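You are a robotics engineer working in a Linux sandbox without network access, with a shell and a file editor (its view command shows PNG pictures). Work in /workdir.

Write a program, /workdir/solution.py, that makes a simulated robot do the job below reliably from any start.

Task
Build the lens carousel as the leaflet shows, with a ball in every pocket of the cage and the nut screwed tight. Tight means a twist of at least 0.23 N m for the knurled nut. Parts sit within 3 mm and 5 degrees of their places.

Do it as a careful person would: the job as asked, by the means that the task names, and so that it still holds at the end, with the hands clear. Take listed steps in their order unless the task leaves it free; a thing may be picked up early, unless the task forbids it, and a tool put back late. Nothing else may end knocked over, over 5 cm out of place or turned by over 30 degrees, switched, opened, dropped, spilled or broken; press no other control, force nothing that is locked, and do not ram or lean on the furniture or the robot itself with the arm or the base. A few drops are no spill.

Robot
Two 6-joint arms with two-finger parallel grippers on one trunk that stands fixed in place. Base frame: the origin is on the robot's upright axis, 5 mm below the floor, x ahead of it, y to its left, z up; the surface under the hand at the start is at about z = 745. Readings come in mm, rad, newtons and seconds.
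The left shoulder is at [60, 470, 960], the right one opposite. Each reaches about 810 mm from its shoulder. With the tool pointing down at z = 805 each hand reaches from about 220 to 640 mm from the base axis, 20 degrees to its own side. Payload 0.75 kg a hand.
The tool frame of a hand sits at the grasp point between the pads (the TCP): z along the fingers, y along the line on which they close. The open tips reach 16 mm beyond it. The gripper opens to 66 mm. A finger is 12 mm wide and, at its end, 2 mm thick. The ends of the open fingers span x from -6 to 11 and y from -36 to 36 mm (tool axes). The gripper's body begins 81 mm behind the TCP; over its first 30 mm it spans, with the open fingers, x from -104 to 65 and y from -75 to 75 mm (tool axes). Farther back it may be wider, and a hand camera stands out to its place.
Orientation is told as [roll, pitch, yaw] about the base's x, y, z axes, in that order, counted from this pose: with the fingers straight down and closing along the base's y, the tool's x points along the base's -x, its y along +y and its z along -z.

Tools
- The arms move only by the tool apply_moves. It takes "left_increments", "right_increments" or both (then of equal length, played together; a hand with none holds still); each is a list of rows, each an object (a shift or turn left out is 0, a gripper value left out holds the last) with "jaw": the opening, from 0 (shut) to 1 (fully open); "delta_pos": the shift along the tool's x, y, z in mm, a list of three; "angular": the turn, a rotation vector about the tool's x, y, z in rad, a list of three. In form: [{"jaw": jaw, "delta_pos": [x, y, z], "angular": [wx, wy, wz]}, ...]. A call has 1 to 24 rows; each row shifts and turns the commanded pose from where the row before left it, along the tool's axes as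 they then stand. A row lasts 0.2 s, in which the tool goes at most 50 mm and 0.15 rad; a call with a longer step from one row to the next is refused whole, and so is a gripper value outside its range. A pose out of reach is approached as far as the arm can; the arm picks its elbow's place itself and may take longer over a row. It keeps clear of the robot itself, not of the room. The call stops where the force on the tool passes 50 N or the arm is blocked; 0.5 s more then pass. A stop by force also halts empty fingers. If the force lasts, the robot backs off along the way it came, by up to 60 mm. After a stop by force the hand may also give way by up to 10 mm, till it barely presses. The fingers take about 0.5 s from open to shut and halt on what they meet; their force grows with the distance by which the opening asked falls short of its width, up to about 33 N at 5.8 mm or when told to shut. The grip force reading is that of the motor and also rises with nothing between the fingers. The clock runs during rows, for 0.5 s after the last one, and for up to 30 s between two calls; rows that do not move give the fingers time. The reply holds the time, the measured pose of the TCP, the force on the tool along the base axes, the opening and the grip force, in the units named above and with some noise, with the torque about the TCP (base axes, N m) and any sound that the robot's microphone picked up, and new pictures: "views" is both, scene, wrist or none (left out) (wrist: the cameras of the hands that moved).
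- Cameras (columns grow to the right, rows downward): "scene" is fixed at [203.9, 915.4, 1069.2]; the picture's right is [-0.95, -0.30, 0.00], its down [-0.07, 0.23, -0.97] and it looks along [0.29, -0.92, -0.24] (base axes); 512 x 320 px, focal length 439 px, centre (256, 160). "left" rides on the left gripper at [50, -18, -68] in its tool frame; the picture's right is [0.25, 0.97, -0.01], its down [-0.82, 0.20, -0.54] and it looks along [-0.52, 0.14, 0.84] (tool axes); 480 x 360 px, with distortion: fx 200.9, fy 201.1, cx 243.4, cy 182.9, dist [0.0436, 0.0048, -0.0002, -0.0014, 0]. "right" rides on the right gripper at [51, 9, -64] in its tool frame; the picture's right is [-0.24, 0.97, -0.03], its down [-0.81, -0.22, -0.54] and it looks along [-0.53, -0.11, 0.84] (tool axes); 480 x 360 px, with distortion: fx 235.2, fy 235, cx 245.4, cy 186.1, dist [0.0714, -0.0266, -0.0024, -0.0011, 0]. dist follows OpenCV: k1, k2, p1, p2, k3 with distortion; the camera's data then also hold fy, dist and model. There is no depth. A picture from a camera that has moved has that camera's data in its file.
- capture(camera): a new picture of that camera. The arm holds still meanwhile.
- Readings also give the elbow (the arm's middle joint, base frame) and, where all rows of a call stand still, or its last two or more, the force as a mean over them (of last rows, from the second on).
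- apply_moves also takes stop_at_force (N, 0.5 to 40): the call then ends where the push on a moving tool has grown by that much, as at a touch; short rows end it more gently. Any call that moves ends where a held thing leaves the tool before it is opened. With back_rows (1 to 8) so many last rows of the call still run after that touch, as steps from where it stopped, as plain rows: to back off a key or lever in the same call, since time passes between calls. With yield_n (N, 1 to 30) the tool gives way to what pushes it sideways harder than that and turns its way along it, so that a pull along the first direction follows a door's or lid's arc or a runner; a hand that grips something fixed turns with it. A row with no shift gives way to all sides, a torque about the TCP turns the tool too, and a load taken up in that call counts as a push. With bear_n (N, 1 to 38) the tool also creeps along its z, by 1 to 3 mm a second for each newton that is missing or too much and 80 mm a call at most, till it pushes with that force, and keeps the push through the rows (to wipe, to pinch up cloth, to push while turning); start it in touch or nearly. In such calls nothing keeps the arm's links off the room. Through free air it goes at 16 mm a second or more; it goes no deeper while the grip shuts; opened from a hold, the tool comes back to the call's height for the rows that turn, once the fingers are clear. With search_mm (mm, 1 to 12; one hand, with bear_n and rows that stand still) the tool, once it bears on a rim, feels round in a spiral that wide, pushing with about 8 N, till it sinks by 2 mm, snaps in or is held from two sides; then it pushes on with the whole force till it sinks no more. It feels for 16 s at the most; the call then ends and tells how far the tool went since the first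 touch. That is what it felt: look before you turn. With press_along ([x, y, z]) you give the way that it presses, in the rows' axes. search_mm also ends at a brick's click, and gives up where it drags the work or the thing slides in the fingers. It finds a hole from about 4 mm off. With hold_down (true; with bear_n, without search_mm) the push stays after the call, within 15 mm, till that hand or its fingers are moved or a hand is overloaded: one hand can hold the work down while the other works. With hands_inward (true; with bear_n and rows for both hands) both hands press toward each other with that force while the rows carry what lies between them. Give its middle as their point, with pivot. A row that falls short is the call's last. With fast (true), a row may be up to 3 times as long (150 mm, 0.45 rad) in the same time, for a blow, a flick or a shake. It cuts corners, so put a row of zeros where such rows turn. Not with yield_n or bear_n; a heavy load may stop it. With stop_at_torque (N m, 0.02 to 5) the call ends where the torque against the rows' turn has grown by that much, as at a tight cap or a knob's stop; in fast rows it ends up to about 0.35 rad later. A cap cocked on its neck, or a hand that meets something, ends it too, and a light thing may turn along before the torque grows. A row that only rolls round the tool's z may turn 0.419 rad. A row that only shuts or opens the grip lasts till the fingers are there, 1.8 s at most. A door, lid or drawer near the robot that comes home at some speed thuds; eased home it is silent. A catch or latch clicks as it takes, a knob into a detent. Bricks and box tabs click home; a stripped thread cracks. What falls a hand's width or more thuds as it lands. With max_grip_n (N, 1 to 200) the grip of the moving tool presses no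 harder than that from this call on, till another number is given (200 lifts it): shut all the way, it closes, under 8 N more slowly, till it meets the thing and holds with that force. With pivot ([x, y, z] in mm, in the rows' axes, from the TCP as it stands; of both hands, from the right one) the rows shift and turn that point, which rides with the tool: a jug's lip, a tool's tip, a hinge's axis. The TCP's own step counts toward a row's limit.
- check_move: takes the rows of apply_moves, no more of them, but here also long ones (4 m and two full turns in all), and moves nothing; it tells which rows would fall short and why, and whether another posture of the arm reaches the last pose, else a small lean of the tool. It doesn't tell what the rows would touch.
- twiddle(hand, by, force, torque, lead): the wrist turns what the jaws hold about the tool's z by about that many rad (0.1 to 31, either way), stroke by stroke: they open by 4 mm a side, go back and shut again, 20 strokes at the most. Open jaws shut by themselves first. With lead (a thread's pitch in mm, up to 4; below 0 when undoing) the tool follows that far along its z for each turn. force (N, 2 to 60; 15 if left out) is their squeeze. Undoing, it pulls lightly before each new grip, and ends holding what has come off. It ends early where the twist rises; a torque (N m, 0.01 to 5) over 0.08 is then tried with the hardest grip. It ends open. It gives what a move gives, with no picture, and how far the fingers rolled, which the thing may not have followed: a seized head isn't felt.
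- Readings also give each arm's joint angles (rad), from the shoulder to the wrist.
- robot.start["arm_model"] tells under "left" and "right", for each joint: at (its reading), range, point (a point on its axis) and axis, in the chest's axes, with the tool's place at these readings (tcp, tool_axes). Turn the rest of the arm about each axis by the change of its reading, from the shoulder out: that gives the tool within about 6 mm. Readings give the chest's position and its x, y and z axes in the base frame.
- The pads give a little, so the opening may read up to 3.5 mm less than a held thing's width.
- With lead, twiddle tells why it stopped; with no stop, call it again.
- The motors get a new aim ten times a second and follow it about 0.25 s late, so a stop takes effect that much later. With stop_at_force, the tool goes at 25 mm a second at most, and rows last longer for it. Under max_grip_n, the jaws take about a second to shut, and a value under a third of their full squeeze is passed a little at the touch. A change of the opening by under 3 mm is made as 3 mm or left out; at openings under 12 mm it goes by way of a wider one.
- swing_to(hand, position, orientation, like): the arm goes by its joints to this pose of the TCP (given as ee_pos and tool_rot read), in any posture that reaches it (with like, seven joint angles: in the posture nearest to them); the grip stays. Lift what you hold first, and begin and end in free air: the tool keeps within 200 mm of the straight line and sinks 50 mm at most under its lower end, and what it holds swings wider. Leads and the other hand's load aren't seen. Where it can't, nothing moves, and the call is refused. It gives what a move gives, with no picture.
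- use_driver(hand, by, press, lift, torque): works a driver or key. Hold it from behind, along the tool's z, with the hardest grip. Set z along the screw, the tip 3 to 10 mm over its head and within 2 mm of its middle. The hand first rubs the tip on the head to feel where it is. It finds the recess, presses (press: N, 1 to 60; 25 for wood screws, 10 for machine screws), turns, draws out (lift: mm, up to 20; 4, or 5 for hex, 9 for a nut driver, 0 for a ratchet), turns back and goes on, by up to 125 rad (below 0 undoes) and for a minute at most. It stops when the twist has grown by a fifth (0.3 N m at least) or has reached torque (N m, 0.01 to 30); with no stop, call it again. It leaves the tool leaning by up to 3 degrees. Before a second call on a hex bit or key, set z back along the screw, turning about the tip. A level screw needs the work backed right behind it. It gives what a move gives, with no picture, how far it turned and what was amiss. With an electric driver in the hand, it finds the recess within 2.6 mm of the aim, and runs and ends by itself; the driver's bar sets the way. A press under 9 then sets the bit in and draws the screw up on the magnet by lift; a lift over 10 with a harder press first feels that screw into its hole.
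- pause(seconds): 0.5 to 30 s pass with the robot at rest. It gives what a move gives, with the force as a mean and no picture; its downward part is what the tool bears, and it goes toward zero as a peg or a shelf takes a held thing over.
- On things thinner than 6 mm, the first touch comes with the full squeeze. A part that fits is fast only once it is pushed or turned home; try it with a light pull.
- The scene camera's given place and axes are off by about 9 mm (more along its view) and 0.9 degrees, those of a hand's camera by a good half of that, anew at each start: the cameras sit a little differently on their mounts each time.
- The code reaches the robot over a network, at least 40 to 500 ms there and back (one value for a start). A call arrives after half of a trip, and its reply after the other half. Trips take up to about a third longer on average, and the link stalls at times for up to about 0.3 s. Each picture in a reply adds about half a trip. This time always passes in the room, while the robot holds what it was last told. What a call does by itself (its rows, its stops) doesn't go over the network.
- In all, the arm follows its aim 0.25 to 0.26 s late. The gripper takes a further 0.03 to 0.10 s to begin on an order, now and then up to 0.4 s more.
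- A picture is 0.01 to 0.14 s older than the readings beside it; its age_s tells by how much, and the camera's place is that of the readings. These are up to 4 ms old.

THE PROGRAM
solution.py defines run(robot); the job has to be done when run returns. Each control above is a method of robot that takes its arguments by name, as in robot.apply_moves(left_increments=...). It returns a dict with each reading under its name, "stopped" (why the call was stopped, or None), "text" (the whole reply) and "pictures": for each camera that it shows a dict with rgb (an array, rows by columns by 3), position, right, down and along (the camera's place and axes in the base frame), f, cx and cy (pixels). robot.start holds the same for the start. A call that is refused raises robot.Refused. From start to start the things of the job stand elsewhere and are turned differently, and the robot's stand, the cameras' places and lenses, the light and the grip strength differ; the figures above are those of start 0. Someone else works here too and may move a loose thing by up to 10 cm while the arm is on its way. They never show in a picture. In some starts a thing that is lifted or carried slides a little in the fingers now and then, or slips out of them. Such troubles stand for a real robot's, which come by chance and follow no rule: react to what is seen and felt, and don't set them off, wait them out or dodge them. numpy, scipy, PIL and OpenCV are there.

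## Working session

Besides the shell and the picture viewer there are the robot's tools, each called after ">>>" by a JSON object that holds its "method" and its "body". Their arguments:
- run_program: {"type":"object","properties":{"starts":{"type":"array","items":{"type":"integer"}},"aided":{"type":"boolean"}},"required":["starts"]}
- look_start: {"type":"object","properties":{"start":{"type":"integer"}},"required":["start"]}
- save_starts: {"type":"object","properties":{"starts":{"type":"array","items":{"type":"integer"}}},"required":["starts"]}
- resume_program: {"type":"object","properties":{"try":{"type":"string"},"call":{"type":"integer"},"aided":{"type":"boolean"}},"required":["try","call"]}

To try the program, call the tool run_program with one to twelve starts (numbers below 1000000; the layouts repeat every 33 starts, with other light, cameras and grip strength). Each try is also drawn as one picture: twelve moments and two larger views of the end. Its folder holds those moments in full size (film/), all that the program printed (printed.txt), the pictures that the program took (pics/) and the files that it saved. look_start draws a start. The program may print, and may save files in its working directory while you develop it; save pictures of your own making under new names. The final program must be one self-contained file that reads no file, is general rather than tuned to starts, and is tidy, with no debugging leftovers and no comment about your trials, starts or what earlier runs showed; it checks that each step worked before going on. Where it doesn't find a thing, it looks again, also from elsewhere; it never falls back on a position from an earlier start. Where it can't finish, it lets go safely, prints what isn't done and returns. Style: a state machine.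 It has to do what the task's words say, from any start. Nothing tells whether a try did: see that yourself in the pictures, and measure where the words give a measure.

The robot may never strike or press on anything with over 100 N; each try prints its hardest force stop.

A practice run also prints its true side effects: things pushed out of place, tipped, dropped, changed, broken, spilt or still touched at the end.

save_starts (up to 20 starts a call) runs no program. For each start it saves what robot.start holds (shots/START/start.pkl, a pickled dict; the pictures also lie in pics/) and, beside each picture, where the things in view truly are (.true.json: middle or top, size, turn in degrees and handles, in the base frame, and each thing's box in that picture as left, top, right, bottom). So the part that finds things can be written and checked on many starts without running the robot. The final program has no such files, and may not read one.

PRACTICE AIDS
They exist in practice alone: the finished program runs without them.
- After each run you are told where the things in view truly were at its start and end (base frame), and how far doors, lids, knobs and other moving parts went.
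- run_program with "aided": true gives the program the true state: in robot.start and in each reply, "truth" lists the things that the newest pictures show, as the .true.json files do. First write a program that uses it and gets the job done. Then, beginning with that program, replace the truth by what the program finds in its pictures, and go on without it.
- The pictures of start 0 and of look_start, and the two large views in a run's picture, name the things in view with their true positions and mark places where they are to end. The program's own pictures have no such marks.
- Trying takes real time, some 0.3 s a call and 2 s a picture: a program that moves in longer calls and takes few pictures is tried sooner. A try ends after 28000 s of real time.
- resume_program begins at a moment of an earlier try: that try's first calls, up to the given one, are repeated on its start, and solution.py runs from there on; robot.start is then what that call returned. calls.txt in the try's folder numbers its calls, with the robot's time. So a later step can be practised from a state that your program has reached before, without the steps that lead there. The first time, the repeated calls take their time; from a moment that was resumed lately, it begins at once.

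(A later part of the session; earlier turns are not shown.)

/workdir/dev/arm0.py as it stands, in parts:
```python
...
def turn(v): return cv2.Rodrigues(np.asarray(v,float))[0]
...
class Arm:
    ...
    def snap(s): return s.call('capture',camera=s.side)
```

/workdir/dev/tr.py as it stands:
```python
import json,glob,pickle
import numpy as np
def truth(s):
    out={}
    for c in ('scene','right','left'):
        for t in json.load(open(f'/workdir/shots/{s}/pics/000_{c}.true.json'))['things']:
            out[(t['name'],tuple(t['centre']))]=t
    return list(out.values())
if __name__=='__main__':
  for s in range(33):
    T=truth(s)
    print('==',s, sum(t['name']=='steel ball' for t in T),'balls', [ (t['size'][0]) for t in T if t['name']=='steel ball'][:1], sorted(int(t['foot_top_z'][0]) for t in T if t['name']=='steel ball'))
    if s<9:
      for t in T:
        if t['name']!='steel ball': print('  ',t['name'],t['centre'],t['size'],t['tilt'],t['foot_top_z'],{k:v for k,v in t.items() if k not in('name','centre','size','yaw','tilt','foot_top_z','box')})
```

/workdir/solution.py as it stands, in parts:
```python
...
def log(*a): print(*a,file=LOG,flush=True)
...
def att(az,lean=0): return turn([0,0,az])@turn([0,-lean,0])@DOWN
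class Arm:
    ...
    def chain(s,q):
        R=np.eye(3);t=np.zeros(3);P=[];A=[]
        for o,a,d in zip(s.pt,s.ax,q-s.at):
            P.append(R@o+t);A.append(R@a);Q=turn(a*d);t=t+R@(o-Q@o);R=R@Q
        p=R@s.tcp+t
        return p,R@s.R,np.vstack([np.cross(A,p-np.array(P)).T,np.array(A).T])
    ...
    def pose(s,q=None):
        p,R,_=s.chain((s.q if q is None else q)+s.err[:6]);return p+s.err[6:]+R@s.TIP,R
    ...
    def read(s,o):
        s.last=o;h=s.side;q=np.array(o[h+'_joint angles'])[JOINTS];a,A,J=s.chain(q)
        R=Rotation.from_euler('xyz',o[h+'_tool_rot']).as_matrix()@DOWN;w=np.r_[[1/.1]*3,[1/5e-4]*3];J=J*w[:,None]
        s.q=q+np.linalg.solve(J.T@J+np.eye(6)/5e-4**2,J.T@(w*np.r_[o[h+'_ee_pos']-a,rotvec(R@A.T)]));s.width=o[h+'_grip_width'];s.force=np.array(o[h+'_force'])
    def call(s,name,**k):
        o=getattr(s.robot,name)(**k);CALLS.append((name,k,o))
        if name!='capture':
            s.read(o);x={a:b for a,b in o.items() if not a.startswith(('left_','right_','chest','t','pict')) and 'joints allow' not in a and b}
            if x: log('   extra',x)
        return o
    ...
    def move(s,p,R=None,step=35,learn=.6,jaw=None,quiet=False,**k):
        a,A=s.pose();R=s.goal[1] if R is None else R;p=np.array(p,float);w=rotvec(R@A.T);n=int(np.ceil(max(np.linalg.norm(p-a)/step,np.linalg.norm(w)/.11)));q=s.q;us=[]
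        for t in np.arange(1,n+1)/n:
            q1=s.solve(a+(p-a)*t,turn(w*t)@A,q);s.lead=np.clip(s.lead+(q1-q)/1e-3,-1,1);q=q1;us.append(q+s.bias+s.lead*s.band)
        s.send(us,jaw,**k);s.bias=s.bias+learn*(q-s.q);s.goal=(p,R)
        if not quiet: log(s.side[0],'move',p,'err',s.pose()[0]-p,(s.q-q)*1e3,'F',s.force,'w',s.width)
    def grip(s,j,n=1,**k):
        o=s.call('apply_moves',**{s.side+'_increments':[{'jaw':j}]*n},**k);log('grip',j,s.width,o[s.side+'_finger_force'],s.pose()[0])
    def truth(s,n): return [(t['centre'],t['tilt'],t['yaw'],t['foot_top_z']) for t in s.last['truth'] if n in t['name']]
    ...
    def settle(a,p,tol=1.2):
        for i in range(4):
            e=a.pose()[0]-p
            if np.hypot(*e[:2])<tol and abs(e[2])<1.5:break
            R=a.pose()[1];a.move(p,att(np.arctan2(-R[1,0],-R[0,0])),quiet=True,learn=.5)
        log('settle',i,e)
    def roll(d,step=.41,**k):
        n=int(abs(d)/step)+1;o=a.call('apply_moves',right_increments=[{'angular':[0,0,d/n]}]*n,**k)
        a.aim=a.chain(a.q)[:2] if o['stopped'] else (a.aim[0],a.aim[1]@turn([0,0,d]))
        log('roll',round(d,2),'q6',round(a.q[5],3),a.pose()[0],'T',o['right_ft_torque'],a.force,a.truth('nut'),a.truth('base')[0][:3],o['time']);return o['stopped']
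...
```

```bash
cd /workdir; tail -8 runs/011_start4/calls.txt; cut -c1-260 runs/012_start4/log.txt | sed "s/'stopped in row . (.*//" | grep -v ^grip
```

```text
232 325.6 s apply_moves
233 325.8 s capture
234 387.6 s twiddle
235 387.8 s capture
236 421.4 s twiddle
237 421.6 s capture
238 424.0 s twiddle
239 424.3 s capture
roll -2.86 q6 -2.893 [436.93 -37.16 823.6 ] T [0.08, -0.03, -0.04] [-2.7 -3.7 -0.5] [([357.0, -281.0, 758.0], 0, 37.0, [750.0, 765.0])] ([427.0, -30.0, 782.0], 0, -87.0) 340.9
settle 3 [-0.92  1.65  0.97]
   extra {'stopped': 
roll 5.8 q6 -1.979 [421.56 -29.37 815.13] T [0.13, -0.11, -0.07] [-3.6 -3.6  0. ] [([357.0, -281.0, 758.0], 0, 37.0, [750.0, 765.0])] ([427.0, -31.0, 782.0], 0, -88.0) 348.0
roll 0.02 q6 -1.98 [421.63 -29.39 815.04] T [-0.08, 0.1, 0.04] [3.2 2.4 4.4] [([357.0, -281.0, 758.0], 0, 37.0, [750.0, 765.0])] ([427.0, -31.0, 782.0], 0, -88.0) 348.9
roll 0.02 q6 -1.975 [421.64 -29.37 815.05] T [0.09, -0.1, 0.19] [-2.3 -2.5  1. ] [([357.0, -281.0, 758.0], 0, 37.0, [750.0, 765.0])] ([427.0, -31.0, 782.0], 0, -88.0) 349.9
roll 0.02 q6 -1.955 [421.54 -29.34 815.11] T [0.01, 0.0, 0.21] [ 0.  -0.4 -0.1] [([357.0, -281.0, 758.0], 0, 37.0, [750.0, 765.0])] ([427.0, -31.0, 782.0], 0, -88.0) 350.8
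roll 0.02 q6 -1.929 [421.34 -29.27 815.25] T [0.23, -0.06, 0.14] [-3.5 -3.3  0.2] [([357.0, -281.0, 758.0], 0, 37.0, [750.0, 765.0])] ([427.0, -31.0, 782.0], 0, -88.0) 351.7
roll 0.02 q6 -1.906 [421.46 -29.17 815.07] T [0.17, -0.07, 0.15] [0.3 1.1 0.5] [([357.0, -281.0, 758.0], 0, 37.0, [750.0, 765.0])] ([427.0, -31.0, 782.0], 0, -88.0) 352.7
roll 0.02 q6 -1.889 [421.31 -28.91 815.26] T [0.21, -0.04, 0.13] [-3.6 -2.5  0.8] [([357.0, -281.0, 758.0], 0, 37.0, [750.0, 765.0])] ([427.0, -31.0, 782.0], 0, -88.0) 353.6
roll 0.02 q6 -1.869 [421.44 -29.01 815.26] T [0.13, 0.03, 0.12] [-3.  -2.9  0.7] [([357.0, -281.0, 758.0], 0, 37.0, [750.0, 765.0])] ([427.0, -31.0, 782.0], 0, -88.0) 354.5
roll 0.02 q6 -1.847 [421.4  -28.99 815.25] T [0.15, -0.03, 0.16] [-2.3 -3.  -0.7] [([357.0, -281.0, 758.0], 0, 37.0, [750.0, 765.0])] ([427.0, -31.0, 782.0], 0, -88.0) 355.4
roll 0.02 q6 -1.83 [421.48 -28.72 815.18] T [0.14, 0.01, 0.13] [-2.2 -2.6  0.6] [([357.0, -281.0, 758.0], 0, 37.0, [750.0, 765.0])] ([427.0, -31.0, 782.0], 0, -88.0) 356.4
roll 0.02 q6 -1.808 [421.48 -28.69 815.18] T [0.15, 0.02, 0.16] [-2.2 -2.4 -1. ] [([357.0, -281.0, 758.0], 0, 37.0, [750.0, 765.0])] ([427.0, -31.0, 782.0], 0, -88.0) 357.3
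```

```bash
cd /workdir && python - <<'E'
s=open('solution.py').read()
s=s.replace("""        z=818.
""","""        z=818.;log(a.pose()[0],a.width,a.truth('washer'),a.truth('platter'));a.grip(48/66);R=att(.87)
        a.move(B+V(130),R,learn=1);a.move(B+V(130))
        for d in(1.4,1.4,-1.4,-1.4,-1.4,-1.4,2.8): roll(d);log(a.q*1000)
        p=np.array([357,-281,Z+12.]);a.move([*p[:2],860],att(.6));a.move(p+V(25));settle(a,p);a.grip(0,2);a.move([*p[:2],860]);a.move(B+V(120),R);settle(a,B+V(83.5*s+8))
        o=a.call('apply_moves',right_increments=[{}]*2,bear_n=3,search_mm=3);a.aim=a.chain(a.q)[:2];log('search',a.pose()[0],a.truth('nut'))
""")
open('solution.py','w').write(s)
E
```

```text
(no output)
```

>>> {"method": "resume_program", "body": {"try": "011_start4", "call": 233, "aided": true}}

```text
start 4: the program ran to its end; ended at 481 s after 78 calls; force stops 0; side effects: table nut is still touched; picture: runs/013_start4/film.png
truly, at the start (base frame, mm): spindle base middle [428.0, -30.0, 782.0], turned -87.0 degrees; grooved race middle [438.0, -224.0, 760.0], turned 79.0 degrees; bronze bush middle [307.0, -267.0, 771.0], turned 121.0 degrees; ball cage middle [422.0, -400.0, 756.0], turned 171.0 degrees; steel ball middle [398.0, 155.0, 758.0], turned 91.0 degrees; steel ball middle [562.0, 79.0, 758.0], turned -178.0 degrees; steel ball middle [360.0, 240.0, 758.0], turned 33.0 degrees; steel ball middle [591.0, 200.0, 758.0], turned 92.0 degrees; steel ball middle [342.0, 135.0, 758.0], turned -36.0 degrees; steel ball middle [428.0, 121.0, 763.0], turned -21.0 degrees; steel ball middle [374.0, 314.0, 762.0], turned -175.0 degrees; steel ball middle [431.0, 222.0, 758.0], turned -41.0 degrees; steel ball middle [364.0,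 205.0, 758.0], turned 61.0 degrees; thrust disc middle [317.0, -166.0, 755.0], turned 32.0 degrees; acacia platter middle [549.0, 339.0, 762.0], turned 133.0 degrees; knurled nut middle [357.0, -281.0, 758.0], turned 37.0 degrees
truly, at the end (base frame, mm): spindle base middle [416.0, -37.0, 782.0], turned -176.0 degrees; grooved race middle [416.0, -37.0, 760.0], turned -12.0 degrees; ball cage middle [416.0, -37.0, 770.0], turned 79.0 degrees; steel ball middle [343.0, 136.0, 758.0], turned -35.0 degrees; steel ball middle [429.0, 121.0, 763.0], turned -20.0 degrees; steel ball middle [376.0, 313.0, 762.0], turned -164.0 degrees; steel ball middle [432.0, 222.0, 758.0], turned -41.0 degrees; steel ball middle [365.0, 205.0, 758.0], turned 62.0 degrees; acacia platter middle [416.0, -37.0, 792.0], turned -68.0 degrees; brass washer middle [520.0, -72.0, 742.0], turned -100.0 degrees; knurled nut middle [416.0, -37.0, 817.0], turned -84.0 degrees; bearing board middle [348.0, -256.0, 752.0], turned -115.0 degrees; carousel leaflet middle [668.0, -91.0, 873.0], turned -103.0 degrees; platter board middle [471.0, 230.0, 749.0], turned -102.0 degrees
```

```bash
cd /workdir; cut -c1-260 runs/013_start4/log.txt | sed "s/'stopped in row . (.*//; s/\.0,/,/g" | grep -v ^grip
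```

```text
[447.82 -44.01 827.41] 0.0 [([520, -72, 742.0], 0, -100, [741, 744.0])] [([428, -39, 823.0], 32, 41, [763, 882.0]), ([471, 230, 749.0], 0, -102, [741, 758.0])]
r move [427. -30. 871.] err [-11.02   7.7   -4.58] [ 24.01  16.78 -16.79  -1.67  15.46   6.3 ] F [ 0.3  0.1 -2.6] w 48.4
r move [427. -30. 871.] err [ 1.19 -1.48 -2.84] [-3.53  4.75  0.38  0.72 -0.71  1.59] F [ 5.5  6.3 -1.1] w 48.4
roll 1.4 q6 1.37 [427.54 -32.88 868.58] T [0.05, -0.04, 0.03] [ 3.6  3.2 -0.5] [([357, -281, 758.0], 0, 37, [750, 765.0])] ([427, -30, 782.0], 0, -87.0) 342.8
[ 845.66  904.56  717.44   54.35 1539.43 1369.68]
roll 1.4 q6 2.761 [428.82 -31.5  871.43] T [-0.06, 0.05, 0.03] [ 4.2  5.3 -0.4] [([357, -281, 758.0], 0, 37, [750, 765.0])] ([427, -30, 782.0], 0, -87.0) 344.3
[ 845.27  904.35  708.36   54.68 1540.23 2760.62]
roll -1.4 q6 1.378 [428.2  -31.87 871.04] T [-0.08, 0.05, 0.01] [ 5.2  5.7 -0.3] [([357, -281, 758.0], 0, 37, [750, 765.0])] ([427, -30, 782.0], 0, -87.0) 345.8
[ 845.1   904.58  709.2    56.56 1542.61 1377.58]
roll -1.4 q6 -0.023 [428.19 -32.11 870.72] T [0.04, 0, -0.03] [ 3.5  3.9 -0.3] [([357, -281, 758.0], 0, 37, [750, 765.0])] ([427, -30, 782.0], 0, -87.0) 347.3
[ 845.12  903.74  711.89   55.67 1541.37  -23.19]
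roll -1.4 q6 -1.427 [428.61 -32.16 871.15] T [-0.03, 0.02, -0.02] [ 2.8  3.4 -0.1] [([357, -281, 758.0], 0, 37, [750, 765.0])] ([427, -30, 782.0], 0, -87.0) 349.0
[  845.06   904.41   709.18    53.83  1542.8  -1426.63]
roll -1.4 q6 -2.824 [428.2  -32.51 869.48] T [-0.1, 0.05, -0.02] [ 4.8  5.3 -0.6] [([357, -281, 758.0], 0, 37, [750, 765.0])] ([427, -30, 782.0], 0, -87.0) 350.6
[  844.99   903.79   715.93    54.36  1537.98 -2824.23]
roll 2.8 q6 -0.034 [428.84 -33.15 869.38] T [-0.03, 0.08, 0.04] [ 5.6  5.9 -0.4] [([357, -281, 758.0], 0, 37, [750, 765.0])] ([427, -30, 782.0], 0, -87.0) 352.8
[ 843.    903.96  715.91   55.89 1538.75  -34.36]
r move [ 357. -281.  860.] err [-2.02 -0.71  2.93] [  0.1  -18.08  13.93   2.42  -7.01  -5.36] F [ 3.6  2.1 -1. ] w 48.4
r move [ 357. -281.  778.] err [-2.2  -0.96  0.81] [-0.13 -9.49 12.99  2.82 -7.71  1.33] F [0.2 0.9 1.5] w 48.4
settle 1 [-0.8  -0.87  0.97]
r move [ 357. -281.  860.] err [ 0.02 -2.24 -0.23] [-5.1  -5.27  8.5  -0.63 -7.41  1.78] F [-0.2 -0.7 -2.3] w 29.0
r move [427. -30. 861.] err [-0.78  0.9  -3.46] [  3.4   12.7  -12.78  -3.57   7.08  -2.42] F [-4.5 -3.9 -0.5] w 29.0
settle 3 [ 0.21 -0.29 -3.11]
   extra {'stopped': 
search [425.03 -32.3  824.64] [([425, -32, 829.0], 1, 52, [821, 837.0])]
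roll -2.86 q6 -2.89 [425.64 -31.99 825.74] T [0.01, 0.08, 0.0] [0.6 1.7 0.2] [([426, -31, 826.0], 0, 52, [818, 834.0])] ([426, -32, 782.0], 0, -86.0) 383.1
settle 3 [ 5.27 -3.82 -0.8 ]
roll 5.8 q6 2.938 [423.95 -31.54 813.96] T [0.17, -0.16, -0.03] [-3.  -3.4 -5.9] [([424, -33, 825.0], 0, 66, [817, 833.0])] ([424, -33, 782.0], 0, -85.0) 391.8
roll -5.85 q6 -2.89 [425.92 -30.42 816.27] T [0.08, -0.05, -0.01] [ 0.1 -0.3 -1.1] [([423, -33, 825.0], 0, 66, [817, 832.0])] ([423, -33, 782.0], 0, -86.0) 396.7
settle 2 [ 0.43  0.45 -1.16]
roll 5.8 q6 2.908 [421.26 -34.69 816.61] T [-0.07, 0.13, -0.03] [ 0.   0.3 -5.5] [([421, -36, 824.0], 0, 94, [816, 832.0])] ([421, -36, 783.0], 0, -110.0) 403.9
roll -5.81 q6 -2.895 [423.22 -33.99 817.71] T [0.06, -0.08, 0.01] [ 0.9  1.  -1.8] [([421, -36, 824.0], 0, 94, [816, 831.0])] ([421, -36, 782.0], 0, -110.0) 408.8
settle 1 [-0.07 -0.83  0.6 ]
roll 5.8 q6 2.896 [417.61 -36.73 816.27] T [0, -0.1, 0.03] [ 1.   0.9 -5.6] [([418, -36, 823.0], 0, 123, [815, 831.0])] ([418, -36, 782.0], 0, -125.0) 414.6
roll -5.8 q6 -2.889 [420.17 -34.44 822.91] T [0.09, -0.04, 0.0] [-1.1 -2.6 -0.4] [([418, -36, 822.0], 0, 123, [815, 830.0])] ([418, -36, 782.0], 0, -125.0) 419.2
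settle 3 [-0.74 -0.38 -1.06]
roll 5.8 q6 2.892 [417.73 -36.73 813.54] T [-0.06, -0.22, 0.0] [0.5 1.4 7.8] [([418, -36, 821.0], 0, 152, [813, 829.0])] ([418, -36, 782.0], 0, -125.0) 426.9
roll -5.8 q6 -2.893 [416.6  -37.28 811.88] T [0.02, 0.07, 0.0] [-0.2 -0.9  0.4] [([418, -36, 821.0], 0, 151, [813, 829.0])] ([418, -36, 782.0], 0, -125.0) 431.8
settle 1 [-0.78 -0.55  0.24]
roll 5.8 q6 2.901 [417.73 -36.33 813.85] T [0.28, -0.01, 0.01] [-3.1 -3.5  0.2] [([418, -36, 820.0], 0, 179, [812, 828.0])] ([418, -36, 782.0], 0, -125.0) 438.0
roll -5.81 q6 -2.892 [417.72 -36.59 812.64] T [0.05, -0.01, -0.01] [-0.1 -1.6  0.3] [([418, -36, 820.0], 0, 179, [812, 828.0])] ([418, -36, 782.0], 0, -125.0) 442.9
settle 0 [-0.28 -0.59 -0.36]
roll 5.8 q6 2.89 [417.65 -36.36 811.42] T [0.24, -0.15, 0.04] [-1.8 -2.   0. ] [([418, -36, 819.0], 0, -153, [811, 827.0])] ([418, -36, 782.0], 0, -125.0) 448.3
roll -5.8 q6 -2.894 [417.36 -36.6  811.2 ] T [-0.03, 0.09, 0.0] [2.  2.9 0.2] [([418, -36, 819.0], 0, -153, [811, 827.0])] ([418, -36, 782.0], 0, -125.0) 453.1
settle 0 [-0.64 -0.6  -0.8 ]
roll 5.8 q6 2.892 [416.79 -36.58 810.17] T [0.03, -0.27, 0.0] [-2.2 -3.3  0.2] [([417, -36, 818.0], 0, -124, [810, 826.0])] ([417, -36, 782.0], 0, -126.0) 458.0
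roll -5.79 q6 -2.889 [417.97 -35.82 813.65] T [-0.08, 0.03, 0.03] [1.3 1.3 0. ] [([417, -36, 818.0], 0, -124, [810, 826.0])] ([417, -36, 782.0], 0, -126.0) 462.8
settle 3 [-0.16 -0.52  0.39]
   extra {'stopped': 'stopped in row 15 (right hand): the torque grew by the amount asked; the commanded pose is now the measured one', 'stopped in row 15 (right hand)': 'the torque grew by the amount asked; the commanded pose is now the measured one'}
roll 5.8 q6 2.539 [415.75 -35.89 812.79] T [0.08, -0.03, -0.11] [-1.5 -1.8 -0.4] [([416, -37, 817.0], 0, -74, [809, 825.0])] ([416, -37, 782.0], 0, -176.0) 471.2
roll 0.02 q6 2.538 [415.76 -35.76 812.82] T [0.01, -0.13, -0.04] [-1.6 -1.1  0.9] [([416, -37, 817.0], 0, -74, [809, 825.0])] ([416, -37, 782.0], 0, -176.0) 472.1
roll 0.02 q6 2.539 [415.66 -35.93 812.85] T [-0.04, -0.07, 0.09] [ 0.4  1.3 -0.2] [([416, -37, 817.0], 0, -74, [809, 825.0])] ([416, -37, 782.0], 0, -176.0) 473.0
roll 0.02 q6 2.559 [415.65 -36.02 812.82] T [0.19, -0.11, 0.13] [-1.2 -1.7  0.5] [([416, -37, 817.0], 0, -76, [809, 825.0])] ([416, -37, 782.0], 0, -176.0) 473.9
roll 0.02 q6 2.576 [415.72 -35.95 812.86] T [-0.05, -0.06, 0.15] [-0.3 -0.2 -0.3] [([416, -37, 817.0], 0, -77, [809, 825.0])] ([416, -37, 782.0], 0, -176.0) 474.9
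roll 0.02 q6 2.596 [415.72 -36.02 812.84] T [-0.03, -0.04, 0.15] [0.1 0.5 1.5] [([416, -37, 817.0], 0, -78, [809, 825.0])] ([416, -37, 782.0], 0, -176.0) 475.8
roll 0.02 q6 2.618 [415.82 -35.81 812.83] T [-0.12, 0.02, 0.14] [2.4 2.  0. ] [([416, -37, 817.0], 0, -79, [809, 825.0])] ([416, -37, 782.0], 0, -176.0) 476.7
roll 0.02 q6 2.651 [415.84 -35.88 812.8 ] T [-0.16, -0.11, 0.11] [ 0.6  1.2 -0.4] [([416, -37, 817.0], 0, -81, [809, 825.0])] ([416, -37, 782.0], 0, -176.0) 477.6
roll 0.02 q6 2.669 [415.76 -35.9  812.77] T [-0.09, 0, 0.04] [2.  1.2 1.1] [([416, -37, 817.0], 0, -82, [809, 825.0])] ([416, -37, 782.0], 0, -176.0) 478.6
roll 0.02 q6 2.669 [415.76 -35.9  812.77] T [-0.09, -0.06, 0.18] [1.3 1.1 0.2] [([416, -37, 817.0], 0, -82, [809, 825.0])] ([416, -37, 782.0], 0, -176.0) 479.5
roll 0.02 q6 2.712 [415.81 -36.05 812.86] T [0.07, -0.11, 0.02] [-1.1 -2.3 -0.1] [([416, -37, 817.0], 0, -84, [809, 825.0])] ([416, -37, 782.0], 0, -176.0) 480.5
```

```bash
cd /workdir
cp dev/arm0.py solution.py && cat >> solution.py <<'E'
def run(robot):
    a=Arm(robot,'right');a.err=np.r_[np.array([1.7,0,-.5,-5,-1.3,2.2])/100,-3.6,2,-.3];a.TIP=np.array([0,0,16.])
    l=Arm(robot,'left');l.move([330,400,950],att(-.3))
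    np.set_printoptions(precision=2)
    s=167/170;Z=741;B=np.array([428.,-30,Z]);V=lambda z:np.array([0,0,z])
    def settle(a,p,tol=1.2):
        for i in range(4):
            e=a.pose()[0]-p
            if np.hypot(*e[:2])<tol and abs(e[2])<1.5:break
            R=a.pose()[1];a.move(p,att(np.arctan2(-R[1,0],-R[0,0])),quiet=True,learn=.5)
        log('settle',i,e)
    def roll(d,step=.41,still=0,**k):
        n=int(abs(d)/step)+1;o=a.call('apply_moves',right_increments=[{'angular':[0,0,d/n]}]*n+[{}]*still,**k)
        a.aim=a.chain(a.q)[:2] if o['stopped'] else (a.aim[0],a.aim[1]@turn([0,0,d]))
        log('roll',round(d,2),'q6',round(a.q[5],3),a.pose()[0],'T',o['right_ft_torque'][2],a.force,a.truth('nut')[0][:3],a.truth('base')[0][:3],o['time']);return o['stopped']
    try:
        R=att(.87)
        p=np.array([357,-281,Z+12.]);a.move([*p[:2],860],att(.6),jaw=.7);a.move(p+V(25));a.snap();settle(a,p);a.grip(0,2);a.move([*p[:2],860]);a.move(B+V(120),R);a.snap();settle(a,B+V(83.5*s+8))
        o=a.call('apply_moves',right_increments=[{}]*2,bear_n=3,search_mm=3);a.aim=a.chain(a.q)[:2];log('search',a.pose()[0],a.truth('nut'));z=818
        for i in range(12):
            a.grip(42/66);roll(-2.9-a.q[5]);settle(a,np.r_[B[:2],z+1]);a.grip(0);st=roll(5.8,stop_at_torque=.1,**({'bear_n':4} if i>3 else {}));B[:2]=a.truth('base')[0][0][:2];z=max(808,a.truth('nut')[0][3][0])
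            if st: break
        a.grip(42/66);roll(-2.5-a.q[5]);settle(a,np.r_[B[:2],z+1]);a.grip(0)
        roll(0.001,still=12,bear_n=15)
        for i in range(22): roll(.15,step=.05,still=2,bear_n=15)
        log(a.last['text'][-600:])
        a.grip(42/66);a.snap()
    finally: pickle.dump(CALLS,open('log.pkl','wb'))
E
```

```text
(no output)
```

>>> {"method": "run_program", "body": {"starts": [4], "aided": true}}

```text
start 4: the program ran to its end; ended at 92 s after 51 calls; force stops 0; side effects: table base is still touched; picture: runs/014_start4/film.png
truly, at the start (base frame, mm): spindle base middle [428.0, -30.0, 782.0], turned -87.0 degrees; grooved race middle [438.0, -224.0, 760.0], turned 79.0 degrees; bronze bush middle [307.0, -267.0, 771.0], turned 121.0 degrees; ball cage middle [422.0, -400.0, 756.0], turned 171.0 degrees; steel ball middle [398.0, 155.0, 758.0], turned 91.0 degrees; steel ball middle [562.0, 79.0, 758.0], turned -178.0 degrees; steel ball middle [360.0, 240.0, 758.0], turned 33.0 degrees; steel ball middle [591.0, 200.0, 758.0], turned 92.0 degrees; steel ball middle [342.0, 135.0, 758.0], turned -36.0 degrees; steel ball middle [428.0, 121.0, 763.0], turned -21.0 degrees; steel ball middle [374.0, 314.0, 762.0], turned -175.0 degrees; steel ball middle [431.0, 222.0, 758.0], turned -41.0 degrees; steel ball middle [364.0, 205.0, 758.0], turned 61.0 degrees; thrust disc middle [317.0, -166.0, 755.0], turned 32.0 degrees; acacia platter middle [549.0, 339.0, 762.0], turned 133.0 degrees; knurled nut middle [357.0, -281.0, 758.0], turned 37.0 degrees
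truly, at the end (base frame, mm): spindle base middle [425.0, 1.0, 782.0], turned -104.0 degrees; grooved race middle [438.0, -224.0, 760.0], turned 79.0 degrees; bronze bush middle [307.0, -267.0, 771.0], turned 121.0 degrees; ball cage middle [422.0, -400.0, 756.0], turned 171.0 degrees; steel ball middle [398.0, 155.0, 758.0], turned 91.0 degrees; steel ball middle [562.0, 79.0, 758.0], turned -178.0 degrees; steel ball middle [360.0, 240.0, 758.0], turned 33.0 degrees; steel ball middle [591.0, 200.0, 758.0], turned 92.0 degrees; steel ball middle [342.0, 135.0, 758.0], turned -36.0 degrees; steel ball middle [428.0, 121.0, 763.0], turned -21.0 degrees; steel ball middle [374.0, 314.0, 762.0], turned -175.0 degrees; steel ball middle [431.0, 222.0, 758.0], turned -41.0 degrees; steel ball middle [364.0, 205.0, 758.0], turned 61.0 degrees; thrust disc middle [317.0, -166.0, 755.0], turned 32.0 degrees; acacia platter middle [549.0, 339.0, 762.0], turned 133.0 degrees; knurled nut middle [589.0, 106.0, 751.0], turned 65.0 degrees
```

```bash
cd /workdir; cut -c1-230 runs/014_start4/log.txt | sed "s/'stopped in row [0-9]* ([a-z ]*)':.*//; s/\.0,/,/g" | tail -n +6
```

```text
r move [ 357. -281.  860.] err [ 0.59 -0.55  0.66] [  0.65  -6.88   7.22  -5.72 -10.73  11.45] F [ 0.9  0.6 -2.1] w 29.0
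r move [428. -30. 861.] err [ 0.08  0.04 -3.93] [  0.97  24.42 -33.74  -2.73  24.4   -5.56] F [-5.2 -5.7 -0.3] w 29.0
settle 3 [ 0.92 -0.58 -0.7 ]
search [433.24 -27.25 826.19] [([434, -26, 831.0], 2, 51, [823, 840.0])]
grip 0.6363636363636364 42.0 0.1 [433.73 -26.94 824.55]
roll -2.88 q6 -2.91 [432.5  -27.4  822.58] T 0.04 [-0.1 -0.3  0.4] ([589, 106, 751.0], 15, 65.0) ([428, -29, 782.0], 0, -87.0) 39.6
settle 3 [-0.87 -0.29 -0.21]
grip 0 6.8 32.9 [427.13 -30.09 818.9 ]
   extra {'stopped': 'stopped in row 2 (right hand): the torque grew by the amount asked; the commanded pose is now the measured one', 
roll 5.8 q6 -2.803 [427.46 -29.75 818.99] T -0.13 [-2.7 -3.4 -1.6] ([589, 106, 751.0], 15, 65.0) ([428, -30, 782.0], 0, -87.0) 44.6
grip 0.6363636363636364 41.8 0.0 [427.03 -30.17 816.52]
roll 0.32 q6 -2.506 [426.9  -30.37 817.23] T 0.0 [ 2.9  2.5 -0.8] ([589, 106, 751.0], 15, 65.0) ([428, -30, 782.0], 0, -87.0) 46.6
settle 1 [ 0.59 -1.03  0.72]
grip 0 6.8 32.8 [427.92 -29.92 809.67]
roll 0.0 q6 -2.51 [428.46 -29.4  809.23] T 0.04 [-3.2 -2.5 16. ] ([589, 106, 751.0], 15, 65.0) ([427, -30, 782.0], 0, -87.0) 52.0
roll 0.15 q6 -2.377 [428.94 -29.6  809.32] T 0.09 [ -7.6 -10.8  14.4] ([589, 106, 751.0], 15, 65.0) ([427, -30, 782.0], 0, -87.0) 53.7
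roll 0.15 q6 -2.22 [429.45 -29.49 809.35] T 0.07 [-6.3 -7.3 17.2] ([589, 106, 751.0], 15, 65.0) ([427, -30, 782.0], 0, -87.0) 55.5
roll 0.15 q6 -2.079 [429.7  -29.91 809.33] T 0.13 [-4.8 -5.  16. ] ([589, 106, 751.0], 15, 65.0) ([427, -30, 782.0], 0, -87.0) 57.2
roll 0.15 q6 -1.929 [430.3  -30.55 809.13] T 0.12 [ -9.6 -10.3  15.7] ([589, 106, 751.0], 15, 65.0) ([427, -30, 782.0], 0, -87.0) 58.9
roll 0.15 q6 -1.772 [430.74 -31.25 808.98] T 0.1 [-4.8 -7.  19.1] ([589, 106, 751.0], 15, 65.0) ([427, -30, 782.0], 0, -87.0) 60.6
roll 0.15 q6 -1.63 [430.86 -31.79 808.99] T 0.1 [-4.  -6.2 17.8] ([589, 106, 751.0], 15, 65.0) ([427, -30, 782.0], 0, -87.0) 62.4
roll 0.15 q6 -1.482 [432.05 -33.55 808.09] T 0.18 [-3.5 -6.9 18.6] ([589, 106, 751.0], 15, 65.0) ([428, -29, 782.0], 0, -87.0) 64.1
roll 0.15 q6 -1.332 [431.65 -34.42 808.34] T 0.12 [ -9.2 -11.7  15.9] ([589, 106, 751.0], 15, 65.0) ([428, -29, 782.0], 0, -87.0) 65.8
roll 0.15 q6 -1.187 [431.06 -35.46 808.19] T 0.17 [-10.8 -14.5  16.4] ([589, 106, 751.0], 15, 65.0) ([428, -29, 782.0], 0, -87.0) 67.5
   extra {'stopped': 'stopped in row 5 (right hand): the held thing left the tool; the commanded pose is now the measured one', 
roll 0.15 q6 -1.025 [435.28 -38.38 805.7 ] T -0.01 [-2.5 -3.5 -0.3] ([589, 106, 751.0], 15, 65.0) ([429, -28, 782.0], 0, -86.0) 69.2
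roll 0.15 q6 -0.899 [437.37 -38.95 804.32] T 0.17 [ -7.6 -10.3  19.8] ([589, 106, 751.0], 15, 65.0) ([429, -28, 782.0], 0, -86.0) 71.0
roll 0.15 q6 -0.751 [436.71 -39.8  803.69] T 0.19 [-7.7 -9.2 13.1] ([589, 106, 751.0], 15, 65.0) ([429, -28, 782.0], 0, -86.0) 72.7
roll 0.15 q6 -0.604 [436.52 -39.86 803.41] T 0.25 [ -7.9 -12.2  18.7] ([589, 106, 751.0], 15, 65.0) ([429, -26, 782.0], 0, -87.0) 74.4
roll 0.15 q6 -0.454 [436.71 -40.15 803.41] T 0.22 [-6.3 -8.7 18. ] ([589, 106, 751.0], 15, 65.0) ([429, -26, 782.0], 0, -87.0) 76.1
roll 0.15 q6 -0.277 [443.69 -40.56 789.53] T -0.04 [ 1.8 -1.8  5.6] ([589, 106, 751.0], 15, 65.0) ([429, -26, 782.0], 0, -87.0) 77.9
roll 0.15 q6 -0.126 [443.16 -39.53 766.7 ] T -0.06 [ 1.9 -0.3  3.8] ([589, 106, 751.0], 15, 65.0) ([429, -26, 782.0], 0, -87.0) 79.7
roll 0.15 q6 0.008 [444.21 -40.54 764.33] T 0.12 [-4.2 -8.6 19.3] ([589, 106, 751.0], 15, 65.0) ([429, -26, 782.0], 0, -87.0) 81.4
roll 0.15 q6 0.156 [444.88 -41.56 764.44] T 0.07 [ 1.5 -3.7 16.2] ([589, 106, 751.0], 15, 65.0) ([429, -26, 782.0], 0, -87.0) 83.1
roll 0.15 q6 0.307 [445.9  -42.4  764.29] T 0.14 [-4.  -8.4 15.2] ([589, 106, 751.0], 15, 65.0) ([429, -26, 782.0], 0, -87.0) 84.8
roll 0.15 q6 0.425 [442.93 -40.55 764.11] T 0.37 [ -9.3 -13.2  16.5] ([589, 106, 751.0], 15, 65.0) ([427, -23, 782.0], 0, -90.0) 86.5
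roll 0.15 q6 0.577 [437.96 -35.35 764.34] T 0.42 [-5.2 -6.4 14.8] ([589, 106, 751.0], 15, 65.0) ([425, -16, 782.0], 0, -95.0) 88.2
roll 0.15 q6 0.733 [432.82 -31.15 764.18] T 0.35 [-10.8 -11.   15.4] ([589, 106, 751.0], 15, 65.0) ([423, -11, 782.0], 0, -99.0) 90.0
les: [0.262, -0.211, 0, 2.119, 0.01, 1.22, -0.044]
left_elbow: [56.1, 471.2, 1266.2]
right_ee_pos: [433.6, -36.6, 779.2]
right_tool_rot: [0.033, 0.024, 0.099]
right_force: [-10.8, -11, 15.4]
right_mean force: [-8.25, -9.16, 14.63]
right_ft_torque: [0.64, -0.45, 0.35]
right_grip_width: 0.0
right_finger_force: 23.7
right_joint angles: [0.845, 1.009, 0, 0.869, 0.042, 1.26, 0.733]
right_elbow: [250.2, -256, 1069.1]
right joints allow a turn about the tool's z of: [2.269, -3.84]
chest position: [-0.4, -0.1, 959.9]
chest axes: [[1, 0, 0.0004], [0, 1, 0.0002], [-0.0004, -0.0002, 1.0]]
grip 0.6363636363636364 39.8 0.0 [431.32 -32.75 763.99]
```

```bash
cd /workdir
python - <<'E'
import sys;sys.path.insert(0,'dev')
from tr import *
A={}
for s in range(33):
    for t in truth(s): A.setdefault(t['name'],[]).append(t['centre']+t['size'])
for k,v in A.items(): v=np.array(v);print(k,len(v),v.min(0),v.max(0))
for s in range(33):
    T={t['name'].split()[-1]:t['centre'][:2] for t in truth(s)};b=np.array([t['centre'][:2] for t in truth(s) if t['name']=='steel ball'])
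    print(s,' '.join(f"{k[:2]}{int(v[0])},{int(v[1])}" for k,v in T.items() if k!='ball'),b.min(0),b.max(0))
E
```

```text
spindle base 33 [398. -30. 770. 157. 157.  77.] [526. 242. 793. 183. 183.  90.]
grooved race 33 [ 425. -224.  750.  104.  102.    6.] [613.  36. 770. 121. 119.   6.]
bronze bush 33 [ 228. -341.  760.   15.   15.   40.] [656. -69. 781.  17.  17.  47.]
ball cage 33 [ 318. -420.  746.  106.  107.   12.] [ 701. -116.  765.  123.  125.   14.]
steel ball 296 [236.  79. 739.  15.  15.  15.] [653. 586. 773.  17.  17.  17.]
thrust disc 33 [ 302. -344.  745.  104.  104.   11.] [570.  26. 765. 121. 121.  12.]
acacia platter 33 [388. 276. 752. 157. 157.  24.] [562. 505. 772. 183. 183.  27.]
brass washer 31 [ 297. -392.  748.   26.   26.    3.] [ 522. -143.  767.   30.   30.    3.]
knurled nut 3 [ 281. -296.  754.   31.   29.   15.] [ 457. -266.  759.   33.   31.   16.]
0 ba466,14 ra473,-181 bu389,-264 ca518,-337 di343,-159 pl460,330 wa344,-335 [323. 152.] [565. 413.]
1 ba432,71 ra464,-134 bu280,-207 ca318,-122 di449,-287 pl463,365 wa329,-312 [323. 224.] [568. 395.]
2 ba482,102 ra471,-108 bu363,-235 ca471,-255 di324,-107 pl473,382 wa357,-294 [306. 224.] [601. 468.]
3 ba491,-1 ra503,-212 bu288,-279 ca553,-420 di363,-194 pl491,286 wa377,-380 [320. 137.] [624. 418.]
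4 ba428,-30 ra438,-224 bu307,-267 ca422,-400 di317,-166 pl549,339 nu357,-281 [342.  79.] [591. 314.]
5 ba420,128 ra507,-56 bu300,-242 ca518,-193 di372,-62 pl413,422 wa412,-235 [259. 245.] [527. 497.]
6 ba450,158 ra494,-42 bu309,-179 ca539,-235 di362,-35 pl443,462 wa386,-204 [311. 300.] [580. 513.]
7 ba419,118 ra470,-68 bu328,-206 ca579,-259 di340,-113 pl452,406 wa425,-277 [304. 250.] [553. 496.]
8 ba429,242 ra498,36 bu278,-69 ca558,-137 di360,26 pl395,505 wa400,-143 [277. 351.] [502. 508.]
9 ba515,72 ra559,-153 bu353,-200 ca427,-116 di570,-344 pl479,359 wa407,-300 [334. 210.] [624. 422.]
10 ba433,92 ra484,-109 bu296,-315 ca549,-293 di343,-119 pl441,356 wa382,-298 [287. 228.] [548. 450.]
11 ba480,181 ra571,-16 bu381,-169 ca541,-142 di445,15 pl450,485 wa434,-152 [315. 334.] [587. 586.]
12 ba485,40 ra557,-165 bu445,-284 ca684,-296 di426,-191 pl409,335 wa490,-359 [256. 193.] [537. 390.]
13 ba436,65 ra482,-136 bu303,-331 ca520,-347 di335,-121 pl527,412 wa350,-308 [274. 223.] [509. 460.]
14 ba476,-14 ra517,-196 bu375,-341 ca533,-344 di374,-209 pl508,283 wa421,-392 [351. 122.] [619. 403.]
15 ba459,95 ra511,-96 bu425,-201 ca508,-234 di373,-87 pl485,398 wa397,-267 [331. 243.] [594. 433.]
16 ba522,19 ra526,-190 bu368,-320 ca585,-336 di390,-186 pl476,304 wa416,-357 [343. 133.] [587. 390.]
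17 ba398,46 ra465,-137 bu293,-321 ca468,-274 di339,-136 pl388,348 wa363,-306 nu281,-266 [239. 150.] [492. 453.]
18 ba490,14 ra548,-190 bu656,-328 ca574,-324 di414,-220 pl399,307 wa479,-381 [236. 128.] [589. 382.]
19 ba460,116 ra477,-69 bu394,-189 ca554,-241 di339,-71 pl473,417 wa377,-252 [322. 238.] [570. 515.]
20 ba501,70 ra551,-127 bu485,-206 ca658,-268 di415,-155 pl395,330 wa478,-322 [241. 157.] [532. 377.]
21 ba465,47 ra509,-148 bu603,-271 ca520,-281 di387,-160 pl428,313 wa423,-319 [315. 136.] [530. 299.]
22 ba466,51 ra577,-143 bu513,-244 ca701,-343 di441,-187 pl421,343 wa522,-358 [292. 168.] [521. 372.]
23 ba526,97 ra511,-74 bu344,-285 ca546,-293 di375,-87 pl562,368 wa419,-255 [412. 210.] [653. 438.]
24 ba456,43 ra478,-189 bu307,-270 ca490,-361 di343,-150 pl485,320 wa319,-327 [332. 159.] [595. 423.]
25 ba524,30 ra613,-174 bu536,-266 ca637,-316 di473,-201 pl536,372 nu457,-296 [333. 163.] [560. 372.]
26 ba456,29 ra479,-173 bu228,-300 ca332,-139 di444,-317 pl532,311 wa323,-330 [377. 140.] [605. 412.]
27 ba443,14 ra493,-155 bu403,-267 ca572,-301 di359,-160 pl502,392 wa394,-332 [345. 163.] [590. 397.]
28 ba472,38 ra464,-173 bu309,-216 ca485,-375 di325,-126 pl517,335 wa297,-309 [342. 220.] [635. 434.]
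29 ba453,92 ra549,-98 bu370,-300 ca622,-313 di408,-117 pl413,397 wa457,-300 [261. 240.] [535. 439.]
30 ba526,-12 ra502,-184 bu432,-258 ca550,-366 di373,-196 pl451,276 wa420,-356 [303. 138.] [568. 317.]
31 ba432,135 ra477,-40 bu388,-129 ca517,-260 di348,-47 pl424,418 wa378,-214 [288. 291.] [551. 525.]
32 ba405,28 ra425,-154 bu274,-331 ca393,-339 di302,-146 pl429,346 wa319,-309 [294. 172.] [546. 482.]
```

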